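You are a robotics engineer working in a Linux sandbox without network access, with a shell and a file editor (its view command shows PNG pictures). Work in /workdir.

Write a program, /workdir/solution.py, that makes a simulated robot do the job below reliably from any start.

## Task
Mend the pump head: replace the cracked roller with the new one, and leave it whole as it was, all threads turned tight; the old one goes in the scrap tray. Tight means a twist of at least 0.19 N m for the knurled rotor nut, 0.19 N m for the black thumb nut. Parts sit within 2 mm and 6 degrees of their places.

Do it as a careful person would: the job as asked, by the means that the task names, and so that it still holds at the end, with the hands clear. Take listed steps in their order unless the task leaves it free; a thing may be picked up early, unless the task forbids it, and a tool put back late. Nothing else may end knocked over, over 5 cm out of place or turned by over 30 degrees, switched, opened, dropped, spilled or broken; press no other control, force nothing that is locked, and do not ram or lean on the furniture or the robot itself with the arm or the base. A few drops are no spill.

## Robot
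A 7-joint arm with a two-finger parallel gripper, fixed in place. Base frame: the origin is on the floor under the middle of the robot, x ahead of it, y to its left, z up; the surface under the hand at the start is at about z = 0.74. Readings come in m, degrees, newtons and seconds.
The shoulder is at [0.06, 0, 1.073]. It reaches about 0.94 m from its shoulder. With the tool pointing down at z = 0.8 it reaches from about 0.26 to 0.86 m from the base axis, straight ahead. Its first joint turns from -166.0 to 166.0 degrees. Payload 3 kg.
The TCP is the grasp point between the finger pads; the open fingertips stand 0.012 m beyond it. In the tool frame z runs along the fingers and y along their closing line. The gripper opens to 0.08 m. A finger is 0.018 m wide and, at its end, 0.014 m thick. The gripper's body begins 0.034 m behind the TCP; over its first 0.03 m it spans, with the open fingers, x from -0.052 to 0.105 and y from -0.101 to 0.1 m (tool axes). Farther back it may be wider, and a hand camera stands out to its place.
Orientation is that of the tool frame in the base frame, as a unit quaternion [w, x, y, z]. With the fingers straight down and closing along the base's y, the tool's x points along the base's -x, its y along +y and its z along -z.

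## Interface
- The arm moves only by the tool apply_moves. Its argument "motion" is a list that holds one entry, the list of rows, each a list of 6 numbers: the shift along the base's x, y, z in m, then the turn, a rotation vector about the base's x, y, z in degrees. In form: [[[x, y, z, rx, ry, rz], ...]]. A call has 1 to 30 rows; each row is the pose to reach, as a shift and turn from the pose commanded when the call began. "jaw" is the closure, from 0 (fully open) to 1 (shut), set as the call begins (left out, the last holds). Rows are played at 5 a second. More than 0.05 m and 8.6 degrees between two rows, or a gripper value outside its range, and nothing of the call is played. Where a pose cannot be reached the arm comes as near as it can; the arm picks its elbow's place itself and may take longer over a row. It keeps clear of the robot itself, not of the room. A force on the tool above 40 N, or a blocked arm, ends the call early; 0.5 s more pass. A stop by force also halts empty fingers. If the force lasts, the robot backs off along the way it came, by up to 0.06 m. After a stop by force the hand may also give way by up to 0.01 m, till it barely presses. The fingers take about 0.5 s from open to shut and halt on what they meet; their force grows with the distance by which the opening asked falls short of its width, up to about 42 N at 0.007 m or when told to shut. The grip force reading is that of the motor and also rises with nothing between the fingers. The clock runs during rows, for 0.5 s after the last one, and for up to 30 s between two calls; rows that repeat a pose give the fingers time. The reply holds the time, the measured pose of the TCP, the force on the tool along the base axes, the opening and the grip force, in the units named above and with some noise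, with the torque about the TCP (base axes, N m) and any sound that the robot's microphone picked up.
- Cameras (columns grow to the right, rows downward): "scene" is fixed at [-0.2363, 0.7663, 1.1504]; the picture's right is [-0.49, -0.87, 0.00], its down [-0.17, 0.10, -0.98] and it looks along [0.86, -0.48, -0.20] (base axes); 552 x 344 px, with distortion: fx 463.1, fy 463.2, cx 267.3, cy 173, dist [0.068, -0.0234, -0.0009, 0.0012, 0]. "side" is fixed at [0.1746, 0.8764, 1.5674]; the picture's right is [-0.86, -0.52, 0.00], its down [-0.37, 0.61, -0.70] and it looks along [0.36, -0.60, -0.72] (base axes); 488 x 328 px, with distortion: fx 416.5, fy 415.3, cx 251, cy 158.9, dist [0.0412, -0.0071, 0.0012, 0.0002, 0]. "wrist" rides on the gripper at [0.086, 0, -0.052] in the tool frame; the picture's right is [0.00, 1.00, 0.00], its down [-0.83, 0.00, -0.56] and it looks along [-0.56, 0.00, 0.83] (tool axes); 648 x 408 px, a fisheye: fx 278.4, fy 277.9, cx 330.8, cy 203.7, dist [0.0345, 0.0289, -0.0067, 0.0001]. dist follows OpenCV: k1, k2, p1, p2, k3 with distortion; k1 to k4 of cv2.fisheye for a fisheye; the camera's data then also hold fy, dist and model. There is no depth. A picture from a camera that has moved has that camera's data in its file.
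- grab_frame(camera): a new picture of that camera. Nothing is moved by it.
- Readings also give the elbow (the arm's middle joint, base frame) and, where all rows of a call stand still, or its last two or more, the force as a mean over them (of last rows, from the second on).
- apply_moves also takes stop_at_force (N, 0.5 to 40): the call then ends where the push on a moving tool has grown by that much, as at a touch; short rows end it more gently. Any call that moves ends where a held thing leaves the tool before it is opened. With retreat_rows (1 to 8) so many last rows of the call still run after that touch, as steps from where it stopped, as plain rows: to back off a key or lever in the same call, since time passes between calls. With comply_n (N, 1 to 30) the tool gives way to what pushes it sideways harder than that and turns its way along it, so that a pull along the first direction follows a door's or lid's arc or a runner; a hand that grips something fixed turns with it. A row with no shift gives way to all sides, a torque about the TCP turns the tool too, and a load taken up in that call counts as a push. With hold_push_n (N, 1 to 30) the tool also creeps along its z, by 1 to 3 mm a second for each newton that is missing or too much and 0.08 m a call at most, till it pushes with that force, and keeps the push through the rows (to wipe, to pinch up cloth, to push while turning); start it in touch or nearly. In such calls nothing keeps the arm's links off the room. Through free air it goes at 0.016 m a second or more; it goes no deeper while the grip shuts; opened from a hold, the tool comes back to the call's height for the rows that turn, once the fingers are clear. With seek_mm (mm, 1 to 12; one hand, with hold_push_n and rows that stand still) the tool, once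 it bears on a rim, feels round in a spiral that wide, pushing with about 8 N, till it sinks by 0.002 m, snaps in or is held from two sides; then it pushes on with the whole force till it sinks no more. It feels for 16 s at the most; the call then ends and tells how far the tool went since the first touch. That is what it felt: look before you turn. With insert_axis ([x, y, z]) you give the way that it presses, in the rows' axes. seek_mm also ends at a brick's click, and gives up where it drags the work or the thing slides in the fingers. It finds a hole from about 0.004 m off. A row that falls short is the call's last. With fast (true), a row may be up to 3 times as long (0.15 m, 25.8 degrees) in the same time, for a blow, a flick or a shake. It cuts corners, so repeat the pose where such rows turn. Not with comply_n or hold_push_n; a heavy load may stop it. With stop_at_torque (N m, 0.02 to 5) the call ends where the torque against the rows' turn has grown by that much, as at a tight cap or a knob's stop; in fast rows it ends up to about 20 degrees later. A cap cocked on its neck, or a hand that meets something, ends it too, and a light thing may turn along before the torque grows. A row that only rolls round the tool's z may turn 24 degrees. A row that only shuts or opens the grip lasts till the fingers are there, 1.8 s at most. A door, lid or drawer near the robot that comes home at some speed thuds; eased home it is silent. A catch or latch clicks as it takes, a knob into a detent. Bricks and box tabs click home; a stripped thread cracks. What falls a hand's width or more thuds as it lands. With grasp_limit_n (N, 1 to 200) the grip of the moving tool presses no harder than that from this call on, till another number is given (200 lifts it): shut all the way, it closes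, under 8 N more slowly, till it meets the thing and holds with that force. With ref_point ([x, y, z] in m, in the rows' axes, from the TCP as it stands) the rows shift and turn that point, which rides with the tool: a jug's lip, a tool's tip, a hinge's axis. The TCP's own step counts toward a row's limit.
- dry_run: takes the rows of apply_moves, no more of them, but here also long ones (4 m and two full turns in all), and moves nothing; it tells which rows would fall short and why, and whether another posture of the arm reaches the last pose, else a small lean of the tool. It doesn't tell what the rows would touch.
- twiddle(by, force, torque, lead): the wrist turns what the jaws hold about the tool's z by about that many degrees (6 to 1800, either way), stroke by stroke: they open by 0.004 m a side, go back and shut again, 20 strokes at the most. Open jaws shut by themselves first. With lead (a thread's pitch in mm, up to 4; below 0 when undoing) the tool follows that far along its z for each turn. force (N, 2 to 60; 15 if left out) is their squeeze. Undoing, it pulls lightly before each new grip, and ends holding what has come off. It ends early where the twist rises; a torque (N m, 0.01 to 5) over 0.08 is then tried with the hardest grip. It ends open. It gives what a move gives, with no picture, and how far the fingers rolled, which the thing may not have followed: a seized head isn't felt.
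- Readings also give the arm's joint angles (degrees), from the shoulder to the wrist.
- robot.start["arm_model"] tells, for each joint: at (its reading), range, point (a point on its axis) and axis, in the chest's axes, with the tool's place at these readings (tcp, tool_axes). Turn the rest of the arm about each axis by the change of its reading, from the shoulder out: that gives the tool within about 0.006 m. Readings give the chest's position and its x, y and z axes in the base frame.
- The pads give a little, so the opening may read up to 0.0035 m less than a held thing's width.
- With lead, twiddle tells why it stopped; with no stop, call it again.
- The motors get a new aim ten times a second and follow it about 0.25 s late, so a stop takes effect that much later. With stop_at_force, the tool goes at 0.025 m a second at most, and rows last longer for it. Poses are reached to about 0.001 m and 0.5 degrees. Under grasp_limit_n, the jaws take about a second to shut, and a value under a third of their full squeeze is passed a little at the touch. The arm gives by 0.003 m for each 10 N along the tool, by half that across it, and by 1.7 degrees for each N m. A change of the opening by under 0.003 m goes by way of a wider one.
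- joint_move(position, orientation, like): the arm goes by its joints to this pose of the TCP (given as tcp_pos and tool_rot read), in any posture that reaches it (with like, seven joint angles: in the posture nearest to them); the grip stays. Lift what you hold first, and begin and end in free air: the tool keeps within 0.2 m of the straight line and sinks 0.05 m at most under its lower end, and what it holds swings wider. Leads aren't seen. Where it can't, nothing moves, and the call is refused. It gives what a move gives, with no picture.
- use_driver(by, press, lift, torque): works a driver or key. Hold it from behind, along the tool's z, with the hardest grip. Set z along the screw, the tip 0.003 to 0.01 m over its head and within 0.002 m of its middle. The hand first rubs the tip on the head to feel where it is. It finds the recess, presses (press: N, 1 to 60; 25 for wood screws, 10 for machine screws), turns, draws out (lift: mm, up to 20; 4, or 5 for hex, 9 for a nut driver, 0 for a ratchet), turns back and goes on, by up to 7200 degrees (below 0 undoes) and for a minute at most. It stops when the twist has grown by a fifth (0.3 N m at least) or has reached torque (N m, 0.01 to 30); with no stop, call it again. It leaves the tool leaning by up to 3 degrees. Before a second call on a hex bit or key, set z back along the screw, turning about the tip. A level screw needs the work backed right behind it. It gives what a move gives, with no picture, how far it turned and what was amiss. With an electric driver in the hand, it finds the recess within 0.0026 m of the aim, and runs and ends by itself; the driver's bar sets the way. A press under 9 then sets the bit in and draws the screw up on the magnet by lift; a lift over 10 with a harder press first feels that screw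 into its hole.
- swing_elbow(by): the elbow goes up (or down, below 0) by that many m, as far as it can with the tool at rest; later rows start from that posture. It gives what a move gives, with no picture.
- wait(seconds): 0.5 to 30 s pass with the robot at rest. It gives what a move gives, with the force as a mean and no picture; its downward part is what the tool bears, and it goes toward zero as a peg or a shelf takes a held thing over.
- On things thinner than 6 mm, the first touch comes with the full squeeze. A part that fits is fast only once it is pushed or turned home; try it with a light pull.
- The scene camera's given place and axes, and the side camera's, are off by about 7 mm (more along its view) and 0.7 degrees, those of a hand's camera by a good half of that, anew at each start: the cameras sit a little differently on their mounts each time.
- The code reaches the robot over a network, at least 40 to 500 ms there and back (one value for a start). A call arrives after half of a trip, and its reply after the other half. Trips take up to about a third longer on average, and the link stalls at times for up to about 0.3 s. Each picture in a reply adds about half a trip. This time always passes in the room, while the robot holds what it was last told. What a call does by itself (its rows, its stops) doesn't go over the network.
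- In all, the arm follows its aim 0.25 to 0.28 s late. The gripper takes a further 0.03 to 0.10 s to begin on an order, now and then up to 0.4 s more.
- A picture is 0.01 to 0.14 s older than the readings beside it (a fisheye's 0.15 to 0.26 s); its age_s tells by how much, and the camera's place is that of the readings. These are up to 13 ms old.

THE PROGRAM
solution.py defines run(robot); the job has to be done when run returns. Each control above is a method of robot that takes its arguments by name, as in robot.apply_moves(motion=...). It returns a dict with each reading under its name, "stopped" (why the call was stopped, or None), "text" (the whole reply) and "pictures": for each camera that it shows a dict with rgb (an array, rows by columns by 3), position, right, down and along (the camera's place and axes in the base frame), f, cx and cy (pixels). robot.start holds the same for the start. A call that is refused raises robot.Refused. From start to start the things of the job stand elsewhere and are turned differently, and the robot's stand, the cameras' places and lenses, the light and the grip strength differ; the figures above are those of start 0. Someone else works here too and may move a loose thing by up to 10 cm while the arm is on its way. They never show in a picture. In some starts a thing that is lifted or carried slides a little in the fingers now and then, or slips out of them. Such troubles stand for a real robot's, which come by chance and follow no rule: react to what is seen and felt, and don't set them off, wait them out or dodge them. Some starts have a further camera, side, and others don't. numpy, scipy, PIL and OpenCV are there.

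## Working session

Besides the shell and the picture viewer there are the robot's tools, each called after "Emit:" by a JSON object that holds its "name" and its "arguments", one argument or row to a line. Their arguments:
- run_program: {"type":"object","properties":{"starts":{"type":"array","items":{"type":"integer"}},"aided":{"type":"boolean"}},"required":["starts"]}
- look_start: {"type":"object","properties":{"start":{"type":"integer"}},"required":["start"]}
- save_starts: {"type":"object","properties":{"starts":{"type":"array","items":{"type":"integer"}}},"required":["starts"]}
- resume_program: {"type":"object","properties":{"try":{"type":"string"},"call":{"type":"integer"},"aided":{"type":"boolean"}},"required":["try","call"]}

Start 0 reads:
time_s: 0.0
tcp_pos: [0.1564, 0.4714, 1.1744]
tool_rot: [0.0, 0.0, 1.0, 0.0]
ft_force: [-0.4, 0.2, -0.8]
moment: [-0.02, 0.0, 0.02]
grip_width: 0.0801
grasp_force: 0.0
joint angles: [77.0, -14.5, 1.3, 119.3, 0.3, 75.2, 78.2]
elbow: [0.0576, 0.0018, 1.4]
chest position: [0.0, 0.0001, 1.0732]
chest axes: [[1.0, 0.0, 0.0], [0.0, 1.0, 0.0], [0.0, 0.0, 1.0]]
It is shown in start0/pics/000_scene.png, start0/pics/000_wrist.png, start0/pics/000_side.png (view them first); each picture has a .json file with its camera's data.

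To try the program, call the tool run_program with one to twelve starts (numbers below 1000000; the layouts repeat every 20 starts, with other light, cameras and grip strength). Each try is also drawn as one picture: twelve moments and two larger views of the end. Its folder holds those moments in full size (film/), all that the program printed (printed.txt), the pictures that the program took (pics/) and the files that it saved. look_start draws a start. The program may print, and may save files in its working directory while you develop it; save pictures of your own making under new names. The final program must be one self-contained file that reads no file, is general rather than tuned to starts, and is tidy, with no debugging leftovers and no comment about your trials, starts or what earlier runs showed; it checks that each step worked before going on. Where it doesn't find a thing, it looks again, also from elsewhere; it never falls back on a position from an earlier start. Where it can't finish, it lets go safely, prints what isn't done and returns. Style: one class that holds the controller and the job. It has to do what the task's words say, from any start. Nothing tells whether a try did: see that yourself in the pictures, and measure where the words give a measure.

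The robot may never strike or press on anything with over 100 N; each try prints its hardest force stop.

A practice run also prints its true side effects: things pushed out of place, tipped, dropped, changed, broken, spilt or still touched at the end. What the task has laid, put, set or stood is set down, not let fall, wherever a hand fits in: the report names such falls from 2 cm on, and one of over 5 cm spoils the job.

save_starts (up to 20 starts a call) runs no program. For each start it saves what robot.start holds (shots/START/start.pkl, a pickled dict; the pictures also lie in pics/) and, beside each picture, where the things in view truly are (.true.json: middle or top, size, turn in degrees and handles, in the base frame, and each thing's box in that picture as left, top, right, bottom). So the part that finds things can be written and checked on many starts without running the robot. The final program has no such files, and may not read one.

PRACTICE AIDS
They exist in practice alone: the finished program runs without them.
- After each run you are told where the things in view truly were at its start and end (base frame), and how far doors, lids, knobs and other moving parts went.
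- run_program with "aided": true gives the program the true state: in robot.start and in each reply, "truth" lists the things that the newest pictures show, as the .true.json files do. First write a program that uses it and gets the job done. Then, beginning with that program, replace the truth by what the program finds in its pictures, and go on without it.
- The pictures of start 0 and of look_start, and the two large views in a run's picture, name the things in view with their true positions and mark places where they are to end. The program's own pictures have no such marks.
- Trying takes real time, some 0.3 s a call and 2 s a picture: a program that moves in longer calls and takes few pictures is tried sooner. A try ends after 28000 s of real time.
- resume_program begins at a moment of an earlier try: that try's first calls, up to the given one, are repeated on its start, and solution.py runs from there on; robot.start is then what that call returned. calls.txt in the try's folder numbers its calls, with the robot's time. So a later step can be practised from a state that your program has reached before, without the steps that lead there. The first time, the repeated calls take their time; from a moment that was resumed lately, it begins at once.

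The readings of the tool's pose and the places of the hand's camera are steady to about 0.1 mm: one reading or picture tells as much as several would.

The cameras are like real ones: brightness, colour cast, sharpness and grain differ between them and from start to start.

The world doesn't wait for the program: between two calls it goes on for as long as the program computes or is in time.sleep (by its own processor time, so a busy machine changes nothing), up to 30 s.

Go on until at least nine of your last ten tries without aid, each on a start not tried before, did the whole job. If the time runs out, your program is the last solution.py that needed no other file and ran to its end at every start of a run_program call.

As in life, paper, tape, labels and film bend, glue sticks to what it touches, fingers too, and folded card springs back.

```bash
cd /workdir; ls -laR . | head -50; cat start0/pics/*.json; nproc; free -g
```

```text
.:
total 16
drwxr-xr-x  4 agent agent 4096 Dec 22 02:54 .
drwxr-xr-x 22 root  root  4096 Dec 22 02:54 ..
drwxr-xr-x  2 agent agent 4096 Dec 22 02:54 pics
drwxr-xr-x  3 agent agent 4096 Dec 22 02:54 start0

./pics:
total 8
drwxr-xr-x 2 agent agent 4096 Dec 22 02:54 .
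drwxr-xr-x 4 agent agent 4096 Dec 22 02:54 ..

./start0:
total 12
drwxr-xr-x 3 agent agent 4096 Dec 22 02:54 .
drwxr-xr-x 4 agent agent 4096 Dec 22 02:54 ..
drwxr-xr-x 2 agent agent 4096 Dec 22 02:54 pics

./start0/pics:
total 780
drwxr-xr-x 2 agent agent   4096 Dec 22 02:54 .
drwxr-xr-x 3 agent agent   4096 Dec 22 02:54 ..
-rw-r--r-- 1 agent agent    276 Jan  1  1970 000_scene.json
-rw-r--r-- 1 agent agent 222960 Jan  1  1970 000_scene.png
-rw-r--r-- 1 agent agent    277 Jan  1  1970 000_side.json
-rw-r--r-- 1 agent agent 213344 Jan  1  1970 000_side.png
-rw-r--r-- 1 agent agent    270 Jan  1  1970 000_wrist.json
-rw-r--r-- 1 agent agent 334402 Jan  1  1970 000_wrist.png
{"position": [-0.2363, 0.7663, 1.1504], "right": [-0.4856, -0.8742, 0.0], "down": [-0.171, 0.095, -0.9807], "along": [0.8573, -0.4762, -0.1956], "f": 463.1, "cx": 267.3, "cy": 173.0, "fy": 463.2, "dist": [0.068, -0.0234, -0.0009, 0.0012, 0], "model": "radial", "age_s": 0.091}{"position": [0.1746, 0.8764, 1.5674], "right": [-0.8571, -0.5152, 0.0], "down": [-0.3687, 0.6134, -0.6985], "along": [0.3599, -0.5986, -0.7157], "f": 416.5, "cx": 251.0, "cy": 158.9, "fy": 415.3, "dist": [0.0412, -0.0071, 0.0012, 0.0002, 0], "model": "radial", "age_s": 0.069}{"position": [0.0703, 0.4711, 1.2266], "right": [-0.0015, 1.0, 0.001], "down": [0.8274, 0.0007, 0.5617], "along": [0.5617, 0.0016, -0.8274], "f": 278.4, "cx": 330.8, "cy": 203.7, "fy": 277.9, "dist": [0.0345, 0.0289, -0.0067, 0.0001], "model": "fisheye", "age_s": 0.216}2
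               total        used        free      shared  buff/cache   available
Mem:               3           0           3           0           0           3
Swap:              0           0           0
```

View /workdir/start0/pics/000_scene.png

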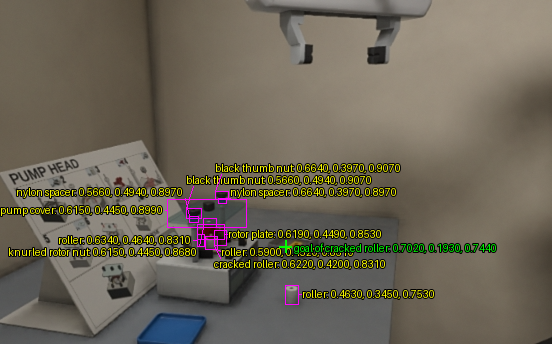

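View /workdir/start0/pics/000_wrist.png

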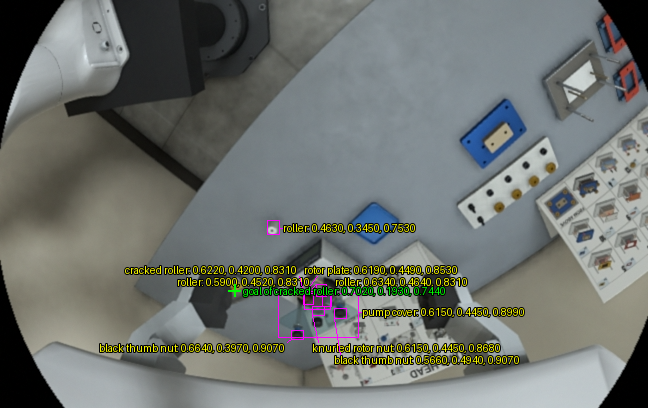

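View /workdir/start0/pics/000_side.png

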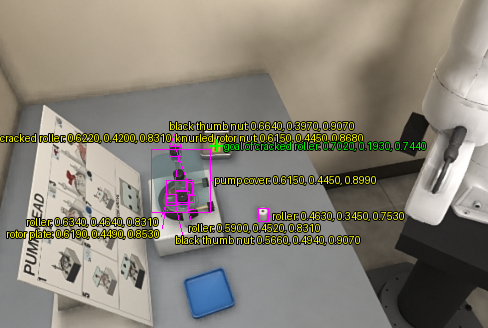

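Emit:
{"name": "save_starts", "arguments": {
  "starts": [0,1,2,3,4,5,6,7,8,9,10,11,12,13,14,15,16,17,18,19]
}}

```text
shots/0: start.pkl, pics/000_scene.true.json, pics/000_wrist.true.json, pics/000_side.true.json
shots/1: start.pkl, pics/000_scene.true.json, pics/000_wrist.true.json, pics/000_side.true.json
shots/2: start.pkl, pics/000_scene.true.json, pics/000_wrist.true.json, pics/000_side.true.json
shots/3: start.pkl, pics/000_scene.true.json, pics/000_wrist.true.json, pics/000_side.true.json
shots/4: start.pkl, pics/000_scene.true.json, pics/000_wrist.true.json, pics/000_side.true.json
shots/5: start.pkl, pics/000_scene.true.json, pics/000_wrist.true.json, pics/000_side.true.json
shots/6: start.pkl, pics/000_scene.true.json, pics/000_wrist.true.json, pics/000_side.true.json
shots/7: start.pkl, pics/000_scene.true.json, pics/000_wrist.true.json, pics/000_side.true.json
shots/8: start.pkl, pics/000_scene.true.json, pics/000_wrist.true.json, pics/000_side.true.json
shots/9: start.pkl, pics/000_scene.true.json, pics/000_wrist.true.json, pics/000_side.true.json
shots/10: start.pkl, pics/000_scene.true.json, pics/000_wrist.true.json, pics/000_side.true.json
shots/11: start.pkl, pics/000_scene.true.json, pics/000_wrist.true.json, pics/000_side.true.json
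shots/12: start.pkl, pics/000_scene.true.json, pics/000_wrist.true.json, pics/000_side.true.json
shots/13: start.pkl, pics/000_scene.true.json, pics/000_wrist.true.json, pics/000_side.true.json
shots/14: start.pkl, pics/000_scene.true.json, pics/000_wrist.true.json, pics/000_side.true.json
shots/15: start.pkl, pics/000_scene.true.json, pics/000_wrist.true.json, pics/000_side.true.json
shots/16: start.pkl, pics/000_scene.true.json, pics/000_wrist.true.json, pics/000_side.true.json
shots/17: start.pkl, pics/000_scene.true.json, pics/000_wrist.true.json, pics/000_side.true.json
shots/18: start.pkl, pics/000_scene.true.json, pics/000_wrist.true.json, pics/000_side.true.json
shots/19: start.pkl, pics/000_scene.true.json, pics/000_wrist.true.json, pics/000_side.true.json
```

```bash
cd /workdir; ls -R shots/0; cat shots/0/pics/000_side.true.json; echo; python3 -c "
import pickle
s=pickle.load(open('shots/0/start.pkl','rb'))
for k,v in s.items():
    if k=='pictures':
        for c,p in v.items(): print(c,{a:(b if a!='rgb' else b.shape) for a,b in p.items()})
    else: print(k,v)
"; python3 -V; python3 -c "import cv2,scipy,numpy;print(cv2.__version__,scipy.__version__,numpy.__version__)"; pip list 2>/dev/null
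```

```text
shots/0:
pics
start.pkl

shots/0/pics:
000_scene.json
000_scene.png
000_scene.true.json
000_side.json
000_side.png
000_side.true.json
000_wrist.json
000_wrist.png
000_wrist.true.json
{"time_s": 0.0, "things": [{"name": "roller", "centre": [0.634, 0.464, 0.831], "size": [0.022, 0.022, 0.026], "yaw": -45.0, "tilt": 0, "foot_top_z": [0.818, 0.844], "box": [165, 194, 176, 205]}, {"name": "roller", "centre": [0.59, 0.452, 0.831], "size": [0.022, 0.022, 0.026], "yaw": -45.0, "tilt": 0, "foot_top_z": [0.818, 0.844], "box": [188, 195, 195, 209]}, {"name": "roller", "centre": [0.463, 0.345, 0.753], "size": [0.022, 0.022, 0.026], "yaw": 147.0, "tilt": 0, "foot_top_z": [0.74, 0.766], "box": [258, 208, 268, 221]}, {"name": "rotor plate", "centre": [0.619, 0.449, 0.853], "size": [0.066, 0.057, 0.017], "yaw": -45.0, "tilt": 0, "foot_top_z": [0.844, 0.861], "box": [166, 180, 193, 202]}, {"name": "pump cover", "centre": [0.615, 0.445, 0.899], "size": [0.166, 0.11, 0.022], "yaw": -45.0, "tilt": 0, "foot_top_z": [0.888, 0.91], "box": [151, 149, 210, 212]}, {"name": "nylon spacer", "centre": [0.566, 0.494, 0.897], "size": [0.016, 0.016, 0.008], "yaw": -45.0, "tilt": 0, "foot_top_z": [0.893, 0.901]}, {"name": "nylon spacer", "centre": [0.664, 0.397, 0.897], "size": [0.016, 0.016, 0.008], "yaw": -45.0, "tilt": 0, "foot_top_z": [0.893, 0.901]}, {"name": "knurled rotor nut", "centre": [0.615, 0.445, 0.868], "size": [0.026, 0.026, 0.013], "yaw": -45.0, "tilt": 0, "foot_top_z": [0.861, 0.874], "box": [175, 180, 186, 190]}, {"name": "black thumb nut", "centre": [0.566, 0.494, 0.907], "size": [0.026, 0.026, 0.013], "yaw": -45.0, "tilt": 0, "foot_top_z": [0.901, 0.914], "box": [175, 191, 189, 204]}, {"name": "black thumb nut", "centre": [0.664, 0.397, 0.907], "size": [0.026, 0.026, 0.013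], "yaw": -45.0, "tilt": 0, "foot_top_z": [0.901, 0.914], "box": [169, 146, 181, 156]}, {"name": "cracked roller", "centre": [0.622, 0.42, 0.831], "size": [0.022, 0.022, 0.026], "yaw": -45.0, "tilt": 0, "foot_top_z": [0.818, 0.844], "box": [187, 182, 192, 194]}, {"name": "scrap", "top": [0.702, 0.193, 0.744], "size": [0.114, 0.084], "yaw": -57.0}]}
stopped None
text time_s: 0.0
tcp_pos: [0.1564, 0.4714, 1.1744]
tool_rot: [0.0, 0.0, 1.0, 0.0]
ft_force: [-0.4, 0.2, -0.8]
moment: [-0.02, 0.0, 0.02]
grip_width: 0.0801
grasp_force: 0.0
joint angles: [77.0, -14.5, 1.3, 119.3, 0.3, 75.2, 78.2]
elbow: [0.0576, 0.0018, 1.4]
chest position: [0.0, 0.0001, 1.0732]
chest axes: [[1.0, 0.0, 0.0], [0.0, 1.0, 0.0], [0.0, 0.0, 1.0]]
time_s 0.0
tcp_pos [0.1564, 0.4714, 1.1744]
tool_rot [0.0, 0.0, 1.0, 0.0]
ft_force [-0.4, 0.2, -0.8]
moment [-0.02, 0.0, 0.02]
grip_width 0.0801
grasp_force 0.0
joint angles [77.0, -14.5, 1.3, 119.3, 0.3, 75.2, 78.2]
elbow [0.0576, 0.0018, 1.4]
chest position [0.0, 0.0001, 1.0732]
chest axes [[1.0, 0.0, 0.0], [0.0, 1.0, 0.0], [0.0, 0.0, 1.0]]
scene {'position': array([-0.2363,  0.7663,  1.1504]), 'right': array([-0.4856, -0.8742,  0.    ]), 'down': array([-0.171 ,  0.095 , -0.9807]), 'along': array([ 0.8573, -0.4762, -0.1956]), 'f': 463.1, 'cx': 267.3, 'cy': 173.0, 'fy': 463.2, 'dist': array([ 0.068 , -0.0234, -0.0009,  0.0012,  0.    ]), 'model': 'radial', 'age_s': 0.091, 'rgb': (344, 552, 3)}
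wrist {'position': array([0.0703, 0.4711, 1.2266]), 'right': array([-0.0015,  1.    ,  0.001 ]), 'down': array([8.274e-01, 7.000e-04, 5.617e-01]), 'along': array([ 0.5617,  0.0016, -0.8274]), 'f': 278.4, 'cx': 330.8, 'cy': 203.7, 'fy': 277.9, 'dist': array([ 0.0345,  0.0289, -0.0067,  0.0001]), 'model': 'fisheye', 'age_s': 0.216, 'rgb': (408, 648, 3)}
side {'position': array([0.1746, 0.8764, 1.5674]), 'right': array([-0.8571, -0.5152,  0.    ]), 'down': array([-0.3687,  0.6134, -0.6985]), 'along': array([ 0.3599, -0.5986, -0.7157]), 'f': 416.5, 'cx': 251.0, 'cy': 158.9, 'fy': 415.3, 'dist': array([ 0.0412, -0.0071,  0.0012,  0.0002,  0.    ]), 'model': 'radial', 'age_s': 0.069, 'rgb': (328, 488, 3)}
arm_model {'at': [77.02, -14.48, 1.26, 119.26, 0.32, 75.22, 78.16], 'range': [[-164.0, 164.0], [-99.0, 99.0], [-164.0, 164.0], [6.0, 174.0], [-164.0, 164.0], [-33.0, 179.0], [-209.0, 119.0]], 'point': [[0.06, 0.0, 0.0], [0.06, 0.0, 0.0], [0.0422, -0.077, 0.306], [0.0584, 0.0012, 0.3266], [0.1385, 0.3853, 0.3084], [0.1385, 0.3853, 0.3084], [0.1565, 0.4714, 0.2014]], 'axis': [[0.0, 0.0, 1.0], [-0.9744, 0.2246, 0.0], [-0.0562, -0.2437, 0.9682], [-0.979, 0.2038, -0.0055], [0.1984, 0.9463, -0.2551], [-0.9787, 0.2052, -0.0001], [0.0001, 0.0, -1.0]], 'slides': [False, False, False, False, False, False, False], 'tcp': [0.1565, 0.4714, 0.1014], 'tool_axes': [[-1.0, 0.0, -0.0001], [0.0, 1.0, 0.0], [0.0001, 0.0, -1.0]]}
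Python 3.13.15
4.12.0 1.16.1 2.3.5
```

```bash
cd /workdir; mkdir -p tmp; python3 -c "
import json,glob,pickle
for i in range(20):
    s=pickle.load(open(f'shots/{i}/start.pkl','rb'))
    print('---',i,s['tcp_pos'],s['tool_rot'],list(s['pictures']),[ (p['rgb'].shape,p['f'],p['model']) for p in s['pictures'].values()], s['joint angles'])
    seen=set()
    for c in s['pictures']:
        for t in json.load(open(f'shots/{i}/pics/000_{c}.true.json'))['things']:
            k=(t['name'],tuple(t.get('centre',t.get('top'))))
            if k in seen: continue
            seen.add(k)
            if i<4 or t['name'] in ('pump cover','scrap') or k[1][2]<0.79: print('   ',k,t['size'],t['yaw'],t.get('foot_top_z'))
"
python3 -c "
import cv2
for c in ['scene','side','wrist']:
    im=cv2.imread(f'/workdir/shots/0/pics/000_{c}.png'); cv2.imwrite(f'/workdir/tmp/{c}.png',cv2.resize(im,None,fx=2.5,fy=2.5,interpolation=cv2.INTER_CUBIC))
"
```

```text
--- 0 [0.1564, 0.4714, 1.1744] [0.0, 0.0, 1.0, 0.0] ['scene', 'wrist', 'side'] [((344, 552, 3), 463.1, 'radial'), ((408, 648, 3), 278.4, 'fisheye'), ((328, 488, 3), 416.5, 'radial')] [77.0, -14.5, 1.3, 119.3, 0.3, 75.2, 78.2]
    ('roller', (0.634, 0.464, 0.831)) [0.022, 0.022, 0.026] -45.0 [0.818, 0.844]
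    ('roller', (0.59, 0.452, 0.831)) [0.022, 0.022, 0.026] -45.0 [0.818, 0.844]
    ('roller', (0.463, 0.345, 0.753)) [0.022, 0.022, 0.026] 147.0 [0.74, 0.766]
    ('rotor plate', (0.619, 0.449, 0.853)) [0.066, 0.057, 0.017] -45.0 [0.844, 0.861]
    ('pump cover', (0.615, 0.445, 0.899)) [0.166, 0.11, 0.022] -45.0 [0.888, 0.91]
    ('nylon spacer', (0.566, 0.494, 0.897)) [0.016, 0.016, 0.008] -45.0 [0.893, 0.901]
    ('nylon spacer', (0.664, 0.397, 0.897)) [0.016, 0.016, 0.008] -45.0 [0.893, 0.901]
    ('knurled rotor nut', (0.615, 0.445, 0.868)) [0.026, 0.026, 0.013] -45.0 [0.861, 0.874]
    ('black thumb nut', (0.566, 0.494, 0.907)) [0.026, 0.026, 0.013] -45.0 [0.901, 0.914]
    ('black thumb nut', (0.664, 0.397, 0.907)) [0.026, 0.026, 0.013] -45.0 [0.901, 0.914]
    ('cracked roller', (0.622, 0.42, 0.831)) [0.022, 0.022, 0.026] -45.0 [0.818, 0.844]
    ('scrap', (0.702, 0.193, 0.744)) [0.114, 0.084] -57.0 None
--- 1 [0.4406, -0.0276, 1.1388] [0.0, 0.0, 1.0, 0.0] ['scene', 'wrist', 'side'] [((344, 552, 3), 463.1, 'radial'), ((408, 648, 3), 278.4, 'fisheye'), ((328, 488, 3), 375.3, 'radial')] [-2.1, -32.0, -1.7, 139.8, -1.0, 72.2, -3.3]
    ('roller', (0.563, 0.393, 0.831)) [0.022, 0.022, 0.026] -45.0 [0.818, 0.844]
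    ('roller', (0.519, 0.381, 0.831)) [0.022, 0.022, 0.026] -45.0 [0.818, 0.844]
    ('roller', (0.252, 0.548, 0.753)) [0.022, 0.022, 0.026] -64.0 [0.74, 0.766]
    ('rotor plate', (0.548, 0.378, 0.853)) [0.066, 0.057, 0.017] -45.0 [0.844, 0.861]
    ('pump cover', (0.544, 0.375, 0.899)) [0.166, 0.11, 0.022] -45.0 [0.888, 0.91]
    ('nylon spacer', (0.496, 0.424, 0.897)) [0.016, 0.016, 0.008] -45.0 [0.893, 0.901]
    ('nylon spacer', (0.593, 0.326, 0.897)) [0.016, 0.016, 0.008] -45.0 [0.893, 0.901]
    ('knurled rotor nut', (0.544, 0.375, 0.868)) [0.026, 0.026, 0.013] -45.0 [0.861, 0.874]
    ('black thumb nut', (0.496, 0.424, 0.907)) [0.026, 0.026, 0.013] -45.0 [0.901, 0.914]
    ('black thumb nut', (0.593, 0.326, 0.907)) [0.026, 0.026, 0.013] -45.0 [0.901, 0.914]
    ('cracked roller', (0.551, 0.35, 0.831)) [0.022, 0.022, 0.026] -45.0 [0.818, 0.844]
    ('scrap', (0.662, 0.183, 0.744)) [0.114, 0.084] -43.0 None
--- 2 [0.2471, 0.5023, 1.1912] [0.0, 0.0, 1.0, 0.0] ['scene', 'wrist', 'side'] [((344, 552, 3), 463.1, 'radial'), ((408, 648, 3), 278.4, 'fisheye'), ((328, 488, 3), 364.7, 'radial')] [69.0, -4.9, 0.5, 106.5, 0.0, 78.4, 69.5]
    ('roller', (0.598, 0.358, 0.831)) [0.022, 0.022, 0.026] -45.0 [0.818, 0.844]
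    ('roller', (0.555, 0.346, 0.831)) [0.022, 0.022, 0.026] -45.0 [0.818, 0.844]
    ('roller', (0.638, 0.494, 0.753)) [0.022, 0.022, 0.026] -26.0 [0.74, 0.766]
    ('rotor plate', (0.584, 0.343, 0.853)) [0.066, 0.057, 0.017] -45.0 [0.844, 0.861]
    ('pump cover', (0.58, 0.339, 0.899)) [0.166, 0.11, 0.022] -45.0 [0.888, 0.91]
    ('nylon spacer', (0.531, 0.388, 0.897)) [0.016, 0.016, 0.008] -45.0 [0.893, 0.901]
    ('nylon spacer', (0.629, 0.291, 0.897)) [0.016, 0.016, 0.008] -45.0 [0.893, 0.901]
    ('knurled rotor nut', (0.58, 0.339, 0.868)) [0.026, 0.026, 0.013] -45.0 [0.861, 0.874]
    ('black thumb nut', (0.531, 0.388, 0.907)) [0.026, 0.026, 0.013] -45.0 [0.901, 0.914]
    ('black thumb nut', (0.629, 0.291, 0.907)) [0.026, 0.026, 0.013] -45.0 [0.901, 0.914]
    ('cracked roller', (0.587, 0.314, 0.831)) [0.022, 0.022, 0.026] -45.0 [0.818, 0.844]
    ('scrap', (0.76, 0.203, 0.744)) [0.114, 0.084] -30.0 None
--- 3 [0.4495, 0.1694, 1.1355] [0.0, 0.0, 1.0, 0.0] ['scene', 'wrist', 'side'] [((344, 552, 3), 463.1, 'radial'), ((408, 648, 3), 278.4, 'fisheye'), ((328, 488, 3), 428.7, 'radial')] [22.0, -23.9, 1.3, 133.7, 0.6, 70.1, 23.0]
    ('roller', (0.563, 0.464, 0.831)) [0.022, 0.022, 0.026] -45.0 [0.818, 0.844]
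    ('roller', (0.519, 0.452, 0.831)) [0.022, 0.022, 0.026] -45.0 [0.818, 0.844]
    ('roller', (0.555, 0.259, 0.753)) [0.022, 0.022, 0.026] 39.0 [0.74, 0.766]
    ('rotor plate', (0.548, 0.449, 0.853)) [0.066, 0.057, 0.017] -45.0 [0.844, 0.861]
    ('pump cover', (0.544, 0.445, 0.899)) [0.166, 0.11, 0.022] -45.0 [0.888, 0.91]
    ('nylon spacer', (0.496, 0.494, 0.897)) [0.016, 0.016, 0.008] -45.0 [0.893, 0.901]
    ('nylon spacer', (0.593, 0.397, 0.897)) [0.016, 0.016, 0.008] -45.0 [0.893, 0.901]
    ('knurled rotor nut', (0.544, 0.445, 0.868)) [0.026, 0.026, 0.013] -45.0 [0.861, 0.874]
    ('black thumb nut', (0.496, 0.494, 0.907)) [0.026, 0.026, 0.013] -45.0 [0.901, 0.914]
    ('black thumb nut', (0.593, 0.397, 0.907)) [0.026, 0.026, 0.013] -45.0 [0.901, 0.914]
    ('cracked roller', (0.551, 0.42, 0.831)) [0.022, 0.022, 0.026] -45.0 [0.818, 0.844]
    ('scrap', (0.687, 0.285, 0.744)) [0.114, 0.084] -41.0 None
--- 4 [0.2991, -0.2848, 1.1647] [0.0, -0.001, 1.0, 0.0] ['scene', 'wrist', 'side'] [((344, 552, 3), 463.1, 'radial'), ((408, 648, 3), 278.4, 'fisheye'), ((328, 488, 3), 446.3, 'radial')] [-24.6, -36.6, -20.0, 137.2, -12.1, 78.0, -38.4]
    ('roller', (0.4, -0.188, 0.753)) [0.022, 0.022, 0.026] -105.0 [0.74, 0.766]
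    ('pump cover', (0.6, -0.22, 0.899)) [0.166, 0.11, 0.022] -90.0 [0.888, 0.91]
    ('scrap', (0.525, -0.46, 0.744)) [0.114, 0.084] -70.0 None
--- 5 [0.2697, 0.3879, 1.1518] [0.0, 0.0, 1.0, 0.0] ['scene', 'wrist', 'side'] [((344, 552, 3), 402.7, 'radial'), ((408, 648, 3), 278.4, 'fisheye'), ((328, 488, 3), 406.9, 'radial')] [72.3, -21.6, -9.3, 128.9, -3.6, 72.4, 64.7]
    ('roller', (0.463, 0.616, 0.753)) [0.022, 0.022, 0.026] 74.0 [0.74, 0.766]
    ('pump cover', (0.544, 0.445, 0.899)) [0.166, 0.11, 0.022] -45.0 [0.888, 0.91]
    ('scrap', (0.647, 0.283, 0.744)) [0.114, 0.084] -48.0 None
--- 6 [0.3171, 0.3008, 1.1864] [0.0, 0.0, 1.0, 0.0] ['scene', 'wrist', 'side'] [((344, 552, 3), 456.9, 'radial'), ((408, 648, 3), 278.4, 'fisheye'), ((328, 488, 3), 446.3, 'radial')] [45.8, -29.8, 3.0, 131.1, 1.5, 78.6, 48.0]
    ('roller', (0.497, 0.3, 0.753)) [0.022, 0.022, 0.026] -145.0 [0.74, 0.766]
    ('pump cover', (0.615, 0.375, 0.899)) [0.166, 0.11, 0.022] -45.0 [0.888, 0.91]
    ('scrap', (0.709, 0.192, 0.744)) [0.114, 0.084] -59.0 None
--- 7 [0.4954, 0.0548, 1.1479] [0.0, 0.0, 1.0, 0.0] ['scene', 'wrist', 'side'] [((344, 552, 3), 390.3, 'radial'), ((408, 648, 3), 278.4, 'fisheye'), ((328, 488, 3), 333.1, 'radial')] [6.0, -21.6, 1.0, 129.9, 0.4, 71.7, 6.8]
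    ('roller', (0.274, 0.603, 0.753)) [0.022, 0.022, 0.026] 174.0 [0.74, 0.766]
    ('pump cover', (0.544, 0.445, 0.899)) [0.166, 0.11, 0.022] -45.0 [0.888, 0.91]
    ('scrap', (0.716, 0.289, 0.744)) [0.114, 0.084] -74.0 None
--- 8 [0.4456, -0.0177, 1.1147] [0.0, 0.0, 1.0, 0.0] ['scene', 'wrist', 'side'] [((344, 552, 3), 463.1, 'radial'), ((408, 648, 3), 278.4, 'fisheye'), ((328, 488, 3), 446.3, 'radial')] [-0.3, -30.5, -2.0, 142.2, -1.1, 68.3, -1.6]
    ('roller', (0.593, 0.592, 0.753)) [0.022, 0.022, 0.026] -54.0 [0.74, 0.766]
    ('pump cover', (0.651, 0.41, 0.899)) [0.166, 0.11, 0.022] -45.0 [0.888, 0.91]
    ('scrap', (0.827, 0.197, 0.744)) [0.114, 0.084] -60.0 None
--- 9 [0.1734, 0.5138, 1.118] [0.0, 0.0, 1.0, 0.0] ['scene', 'wrist', 'side'] [((344, 552, 3), 463.1, 'radial'), ((408, 648, 3), 278.4, 'fisheye'), ((328, 488, 3), 394.2, 'radial')] [77.0, -5.5, 0.6, 118.0, 0.1, 67.6, 77.5]
    ('roller', (0.482, 0.677, 0.753)) [0.022, 0.022, 0.026] 90.0 [0.74, 0.766]
    ('pump cover', (0.544, 0.445, 0.899)) [0.166, 0.11, 0.022] -45.0 [0.888, 0.91]
    ('scrap', (0.752, 0.316, 0.744)) [0.114, 0.084] -26.0 None
    ('spares dish', (0.389, 0.573, 0.746)) [0.09, 0.09, 0.012] -39.0 [0.74, 0.752]
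--- 10 [0.4748, -0.0571, 1.139] [0.0, 0.0, 1.0, 0.0] ['scene', 'wrist', 'side'] [((344, 552, 3), 463.1, 'radial'), ((408, 648, 3), 278.4, 'fisheye'), ((328, 488, 3), 446.3, 'radial')] [-6.5, -25.0, -1.2, 134.2, -0.5, 70.9, -7.4]
    ('roller', (0.457, 0.357, 0.753)) [0.022, 0.022, 0.026] -73.0 [0.74, 0.766]
    ('pump cover', (0.58, 0.41, 0.899)) [0.166, 0.11, 0.022] -45.0 [0.888, 0.91]
    ('scrap', (0.79, 0.222, 0.744)) [0.114, 0.084] -67.0 None
--- 11 [-0.1331, 0.4666, 1.1258] [0.0, 0.0, 1.0, 0.0] ['scene', 'wrist', 'side'] [((344, 552, 3), 463.1, 'radial'), ((408, 648, 3), 278.4, 'fisheye'), ((328, 488, 3), 446.3, 'radial')] [77.8, -11.3, 32.5, 121.0, 6.5, 68.6, 107.4]
    ('roller', (0.094, 0.47, 0.753)) [0.022, 0.022, 0.026] -12.0 [0.74, 0.766]
    ('pump cover', (0.12, 0.6, 0.899)) [0.166, 0.11, 0.022] 0.0 [0.888, 0.91]
    ('scrap', (0.372, 0.695, 0.744)) [0.114, 0.084] 12.0 None
    ('spares dish', (-0.08, 0.58, 0.746)) [0.09, 0.09, 0.012] 6.0 [0.74, 0.752]
--- 12 [0.1499, 0.4098, 1.1959] [0.0, 0.0, 1.0, 0.0] ['scene', 'wrist', 'side'] [((344, 552, 3), 463.1, 'radial'), ((408, 648, 3), 278.4, 'fisheye'), ((328, 488, 3), 397.1, 'radial')] [74.8, -25.4, 2.3, 126.2, 1.0, 79.2, 76.7]
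    ('roller', (0.464, 0.278, 0.753)) [0.022, 0.022, 0.026] 40.0 [0.74, 0.766]
    ('pump cover', (0.58, 0.339, 0.899)) [0.166, 0.11, 0.022] -45.0 [0.888, 0.91]
    ('scrap', (0.683, 0.166, 0.744)) [0.114, 0.084] -154.0 None
--- 13 [0.2378, 0.423, 1.1791] [0.0, 0.0, 1.0, 0.0] ['scene', 'wrist', 'side'] [((344, 552, 3), 437.2, 'radial'), ((408, 648, 3), 278.4, 'fisheye'), ((328, 488, 3), 372.0, 'radial')] [71.8, -18.5, -4.0, 122.5, -1.3, 76.0, 68.3]
    ('roller', (0.41, 0.313, 0.753)) [0.022, 0.022, 0.026] 2.0 [0.74, 0.766]
    ('pump cover', (0.615, 0.304, 0.899)) [0.166, 0.11, 0.022] -45.0 [0.888, 0.91]
    ('scrap', (0.663, 0.071, 0.744)) [0.114, 0.084] -20.0 None
--- 14 [0.3706, 0.2463, 1.1687] [0.0, 0.0, 1.0, 0.0] ['scene', 'wrist', 'side'] [((344, 552, 3), 463.1, 'radial'), ((408, 648, 3), 278.4, 'fisheye'), ((328, 488, 3), 446.3, 'radial')] [35.7, -29.6, 2.2, 133.6, 1.1, 76.0, 37.4]
    ('roller', (0.611, 0.499, 0.753)) [0.022, 0.022, 0.026] 179.0 [0.74, 0.766]
    ('pump cover', (0.544, 0.375, 0.899)) [0.166, 0.11, 0.022] -45.0 [0.888, 0.91]
    ('scrap', (0.698, 0.187, 0.744)) [0.114, 0.084] -64.0 None
--- 15 [0.5538, 0.0624, 1.1941] [0.0, 0.0, 1.0, 0.0] ['scene', 'wrist', 'side'] [((344, 552, 3), 415.9, 'radial'), ((408, 648, 3), 278.4, 'fisheye'), ((328, 488, 3), 446.3, 'radial')] [5.8, -11.7, 1.3, 113.5, 0.3, 78.1, 7.0]
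    ('roller', (0.434, 0.44, 0.753)) [0.022, 0.022, 0.026] 13.0 [0.74, 0.766]
    ('pump cover', (0.651, 0.41, 0.899)) [0.166, 0.11, 0.022] -45.0 [0.888, 0.91]
    ('scrap', (0.766, 0.26, 0.744)) [0.114, 0.084] -72.0 None
--- 16 [0.4264, -0.1066, 1.1152] [0.0, 0.0, 1.0, 0.0] ['scene', 'wrist', 'side'] [((344, 552, 3), 442.1, 'radial'), ((408, 648, 3), 278.4, 'fisheye'), ((328, 488, 3), 446.3, 'radial')] [-14.6, -31.4, -1.4, 142.8, -0.8, 68.6, -15.5]
    ('roller', (0.397, 0.336, 0.757)) [0.022, 0.022, 0.026] 126.0 [0.744, 0.77]
    ('pump cover', (0.615, 0.375, 0.899)) [0.166, 0.11, 0.022] -45.0 [0.888, 0.91]
    ('scrap', (0.69, 0.151, 0.744)) [0.114, 0.084] -54.0 None
--- 17 [0.4831, 0.2158, 1.1617] [0.0, 0.0, 1.0, 0.0] ['scene', 'wrist', 'side'] [((344, 552, 3), 463.1, 'radial'), ((408, 648, 3), 278.4, 'fisheye'), ((328, 488, 3), 446.3, 'radial')] [25.5, -15.4, 1.4, 122.1, 0.4, 73.3, 26.7]
    ('roller', (0.583, 0.071, 0.757)) [0.022, 0.022, 0.026] -120.0 [0.744, 0.77]
    ('pump cover', (0.6, -0.17, 0.899)) [0.166, 0.11, 0.022] -90.0 [0.888, 0.91]
    ('scrap', (0.542, -0.452, 0.744)) [0.114, 0.084] -74.0 None
    ('end plate', (0.585, 0.355, 0.753)) [0.13, 0.09, 0.026] -86.0 [0.74, 0.766]
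--- 18 [0.3877, 0.2484, 1.0994] [0.0, 0.0, 1.0, 0.0] ['scene', 'wrist', 'side'] [((344, 552, 3), 463.1, 'radial'), ((408, 648, 3), 278.4, 'fisheye'), ((328, 488, 3), 326.0, 'radial')] [36.6, -25.1, 0.6, 140.2, 0.3, 65.0, 37.0]
    ('roller', (0.15, 0.493, 0.753)) [0.022, 0.022, 0.026] 6.0 [0.74, 0.766]
    ('pump cover', (0.17, 0.6, 0.899)) [0.166, 0.11, 0.022] 0.0 [0.888, 0.91]
    ('scrap', (0.434, 0.623, 0.744)) [0.114, 0.084] -29.0 None
--- 19 [0.3581, 0.2827, 1.1766] [0.0, 0.0, 1.0, 0.0] ['scene', 'wrist', 'side'] [((344, 552, 3), 463.1, 'radial'), ((408, 648, 3), 278.4, 'fisheye'), ((328, 488, 3), 435.4, 'radial')] [41.2, -27.0, 1.9, 130.4, 0.9, 76.7, 42.6]
    ('roller', (0.861, 0.167, 0.753)) [0.022, 0.022, 0.026] 71.0 [0.74, 0.766]
    ('pump cover', (0.7, -0.02, 0.899)) [0.166, 0.11, 0.022] -90.0 [0.888, 0.91]
    ('scrap', (0.622, -0.193, 0.744)) [0.114, 0.084] 6.0 None
```

View /workdir/tmp/scene.png

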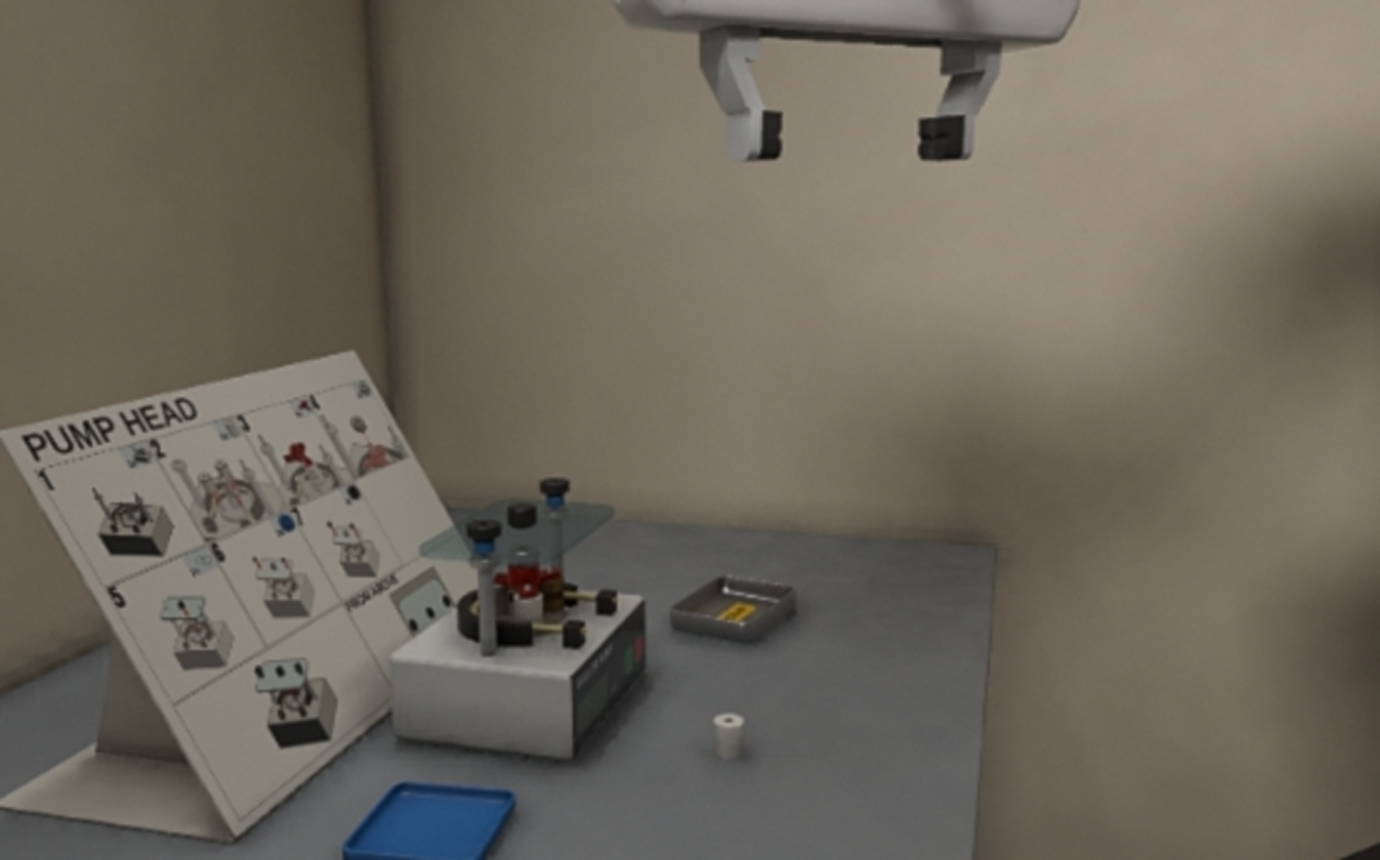

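View /workdir/tmp/side.png

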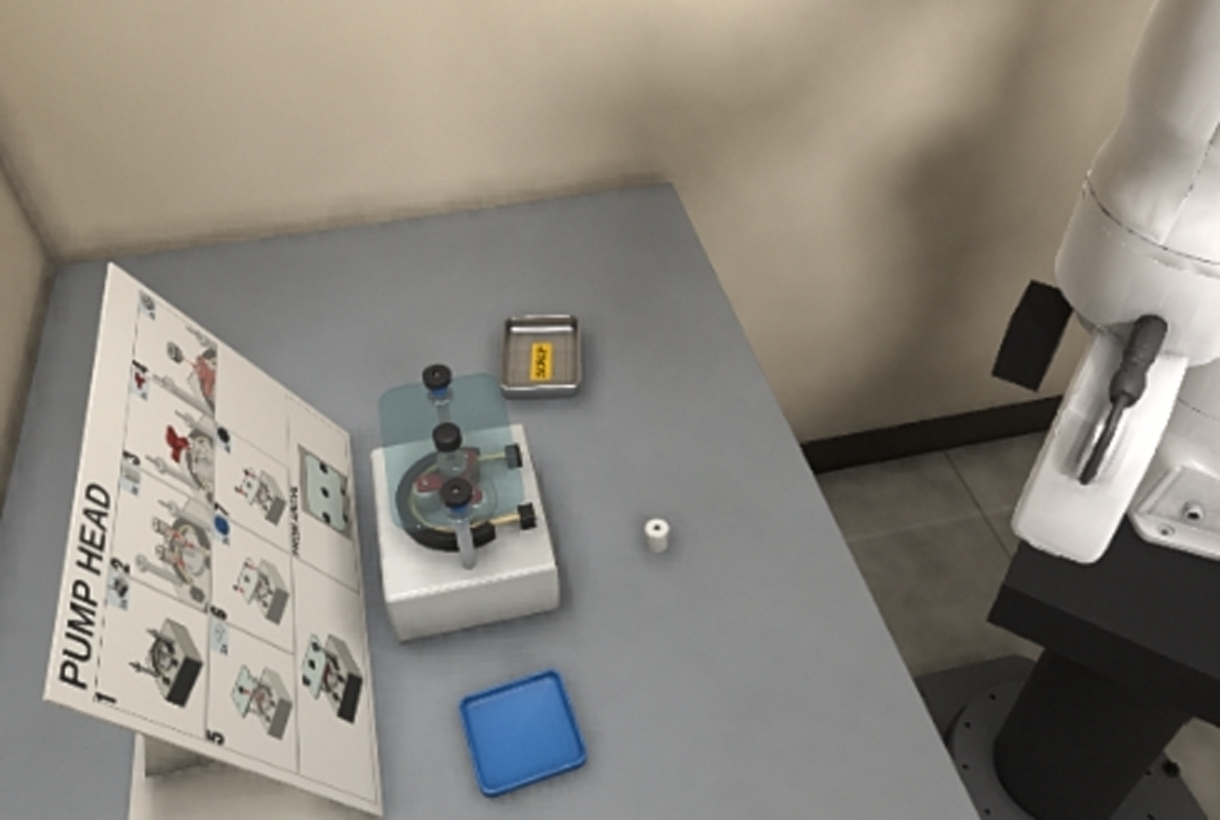

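```bash
cd /workdir; python3 -c "
import cv2,numpy as np
for c in ['scene','side','wrist']:
  for part in range(2):
    ims=[]
    for i in range(part*10,part*10+10):
        im=cv2.imread(f'shots/{i}/pics/000_{c}.png'); cv2.putText(im,str(i),(5,25),0,1,(0,255,255),2); ims.append(im)
    ims+= [ims[0]*0]*2
    cv2.imwrite(f'tmp/m_{c}{part}.png',np.vstack([np.hstack(ims[r*3:r*3+3]) for r in range(4)]))
"
```

```text
(no output)
```

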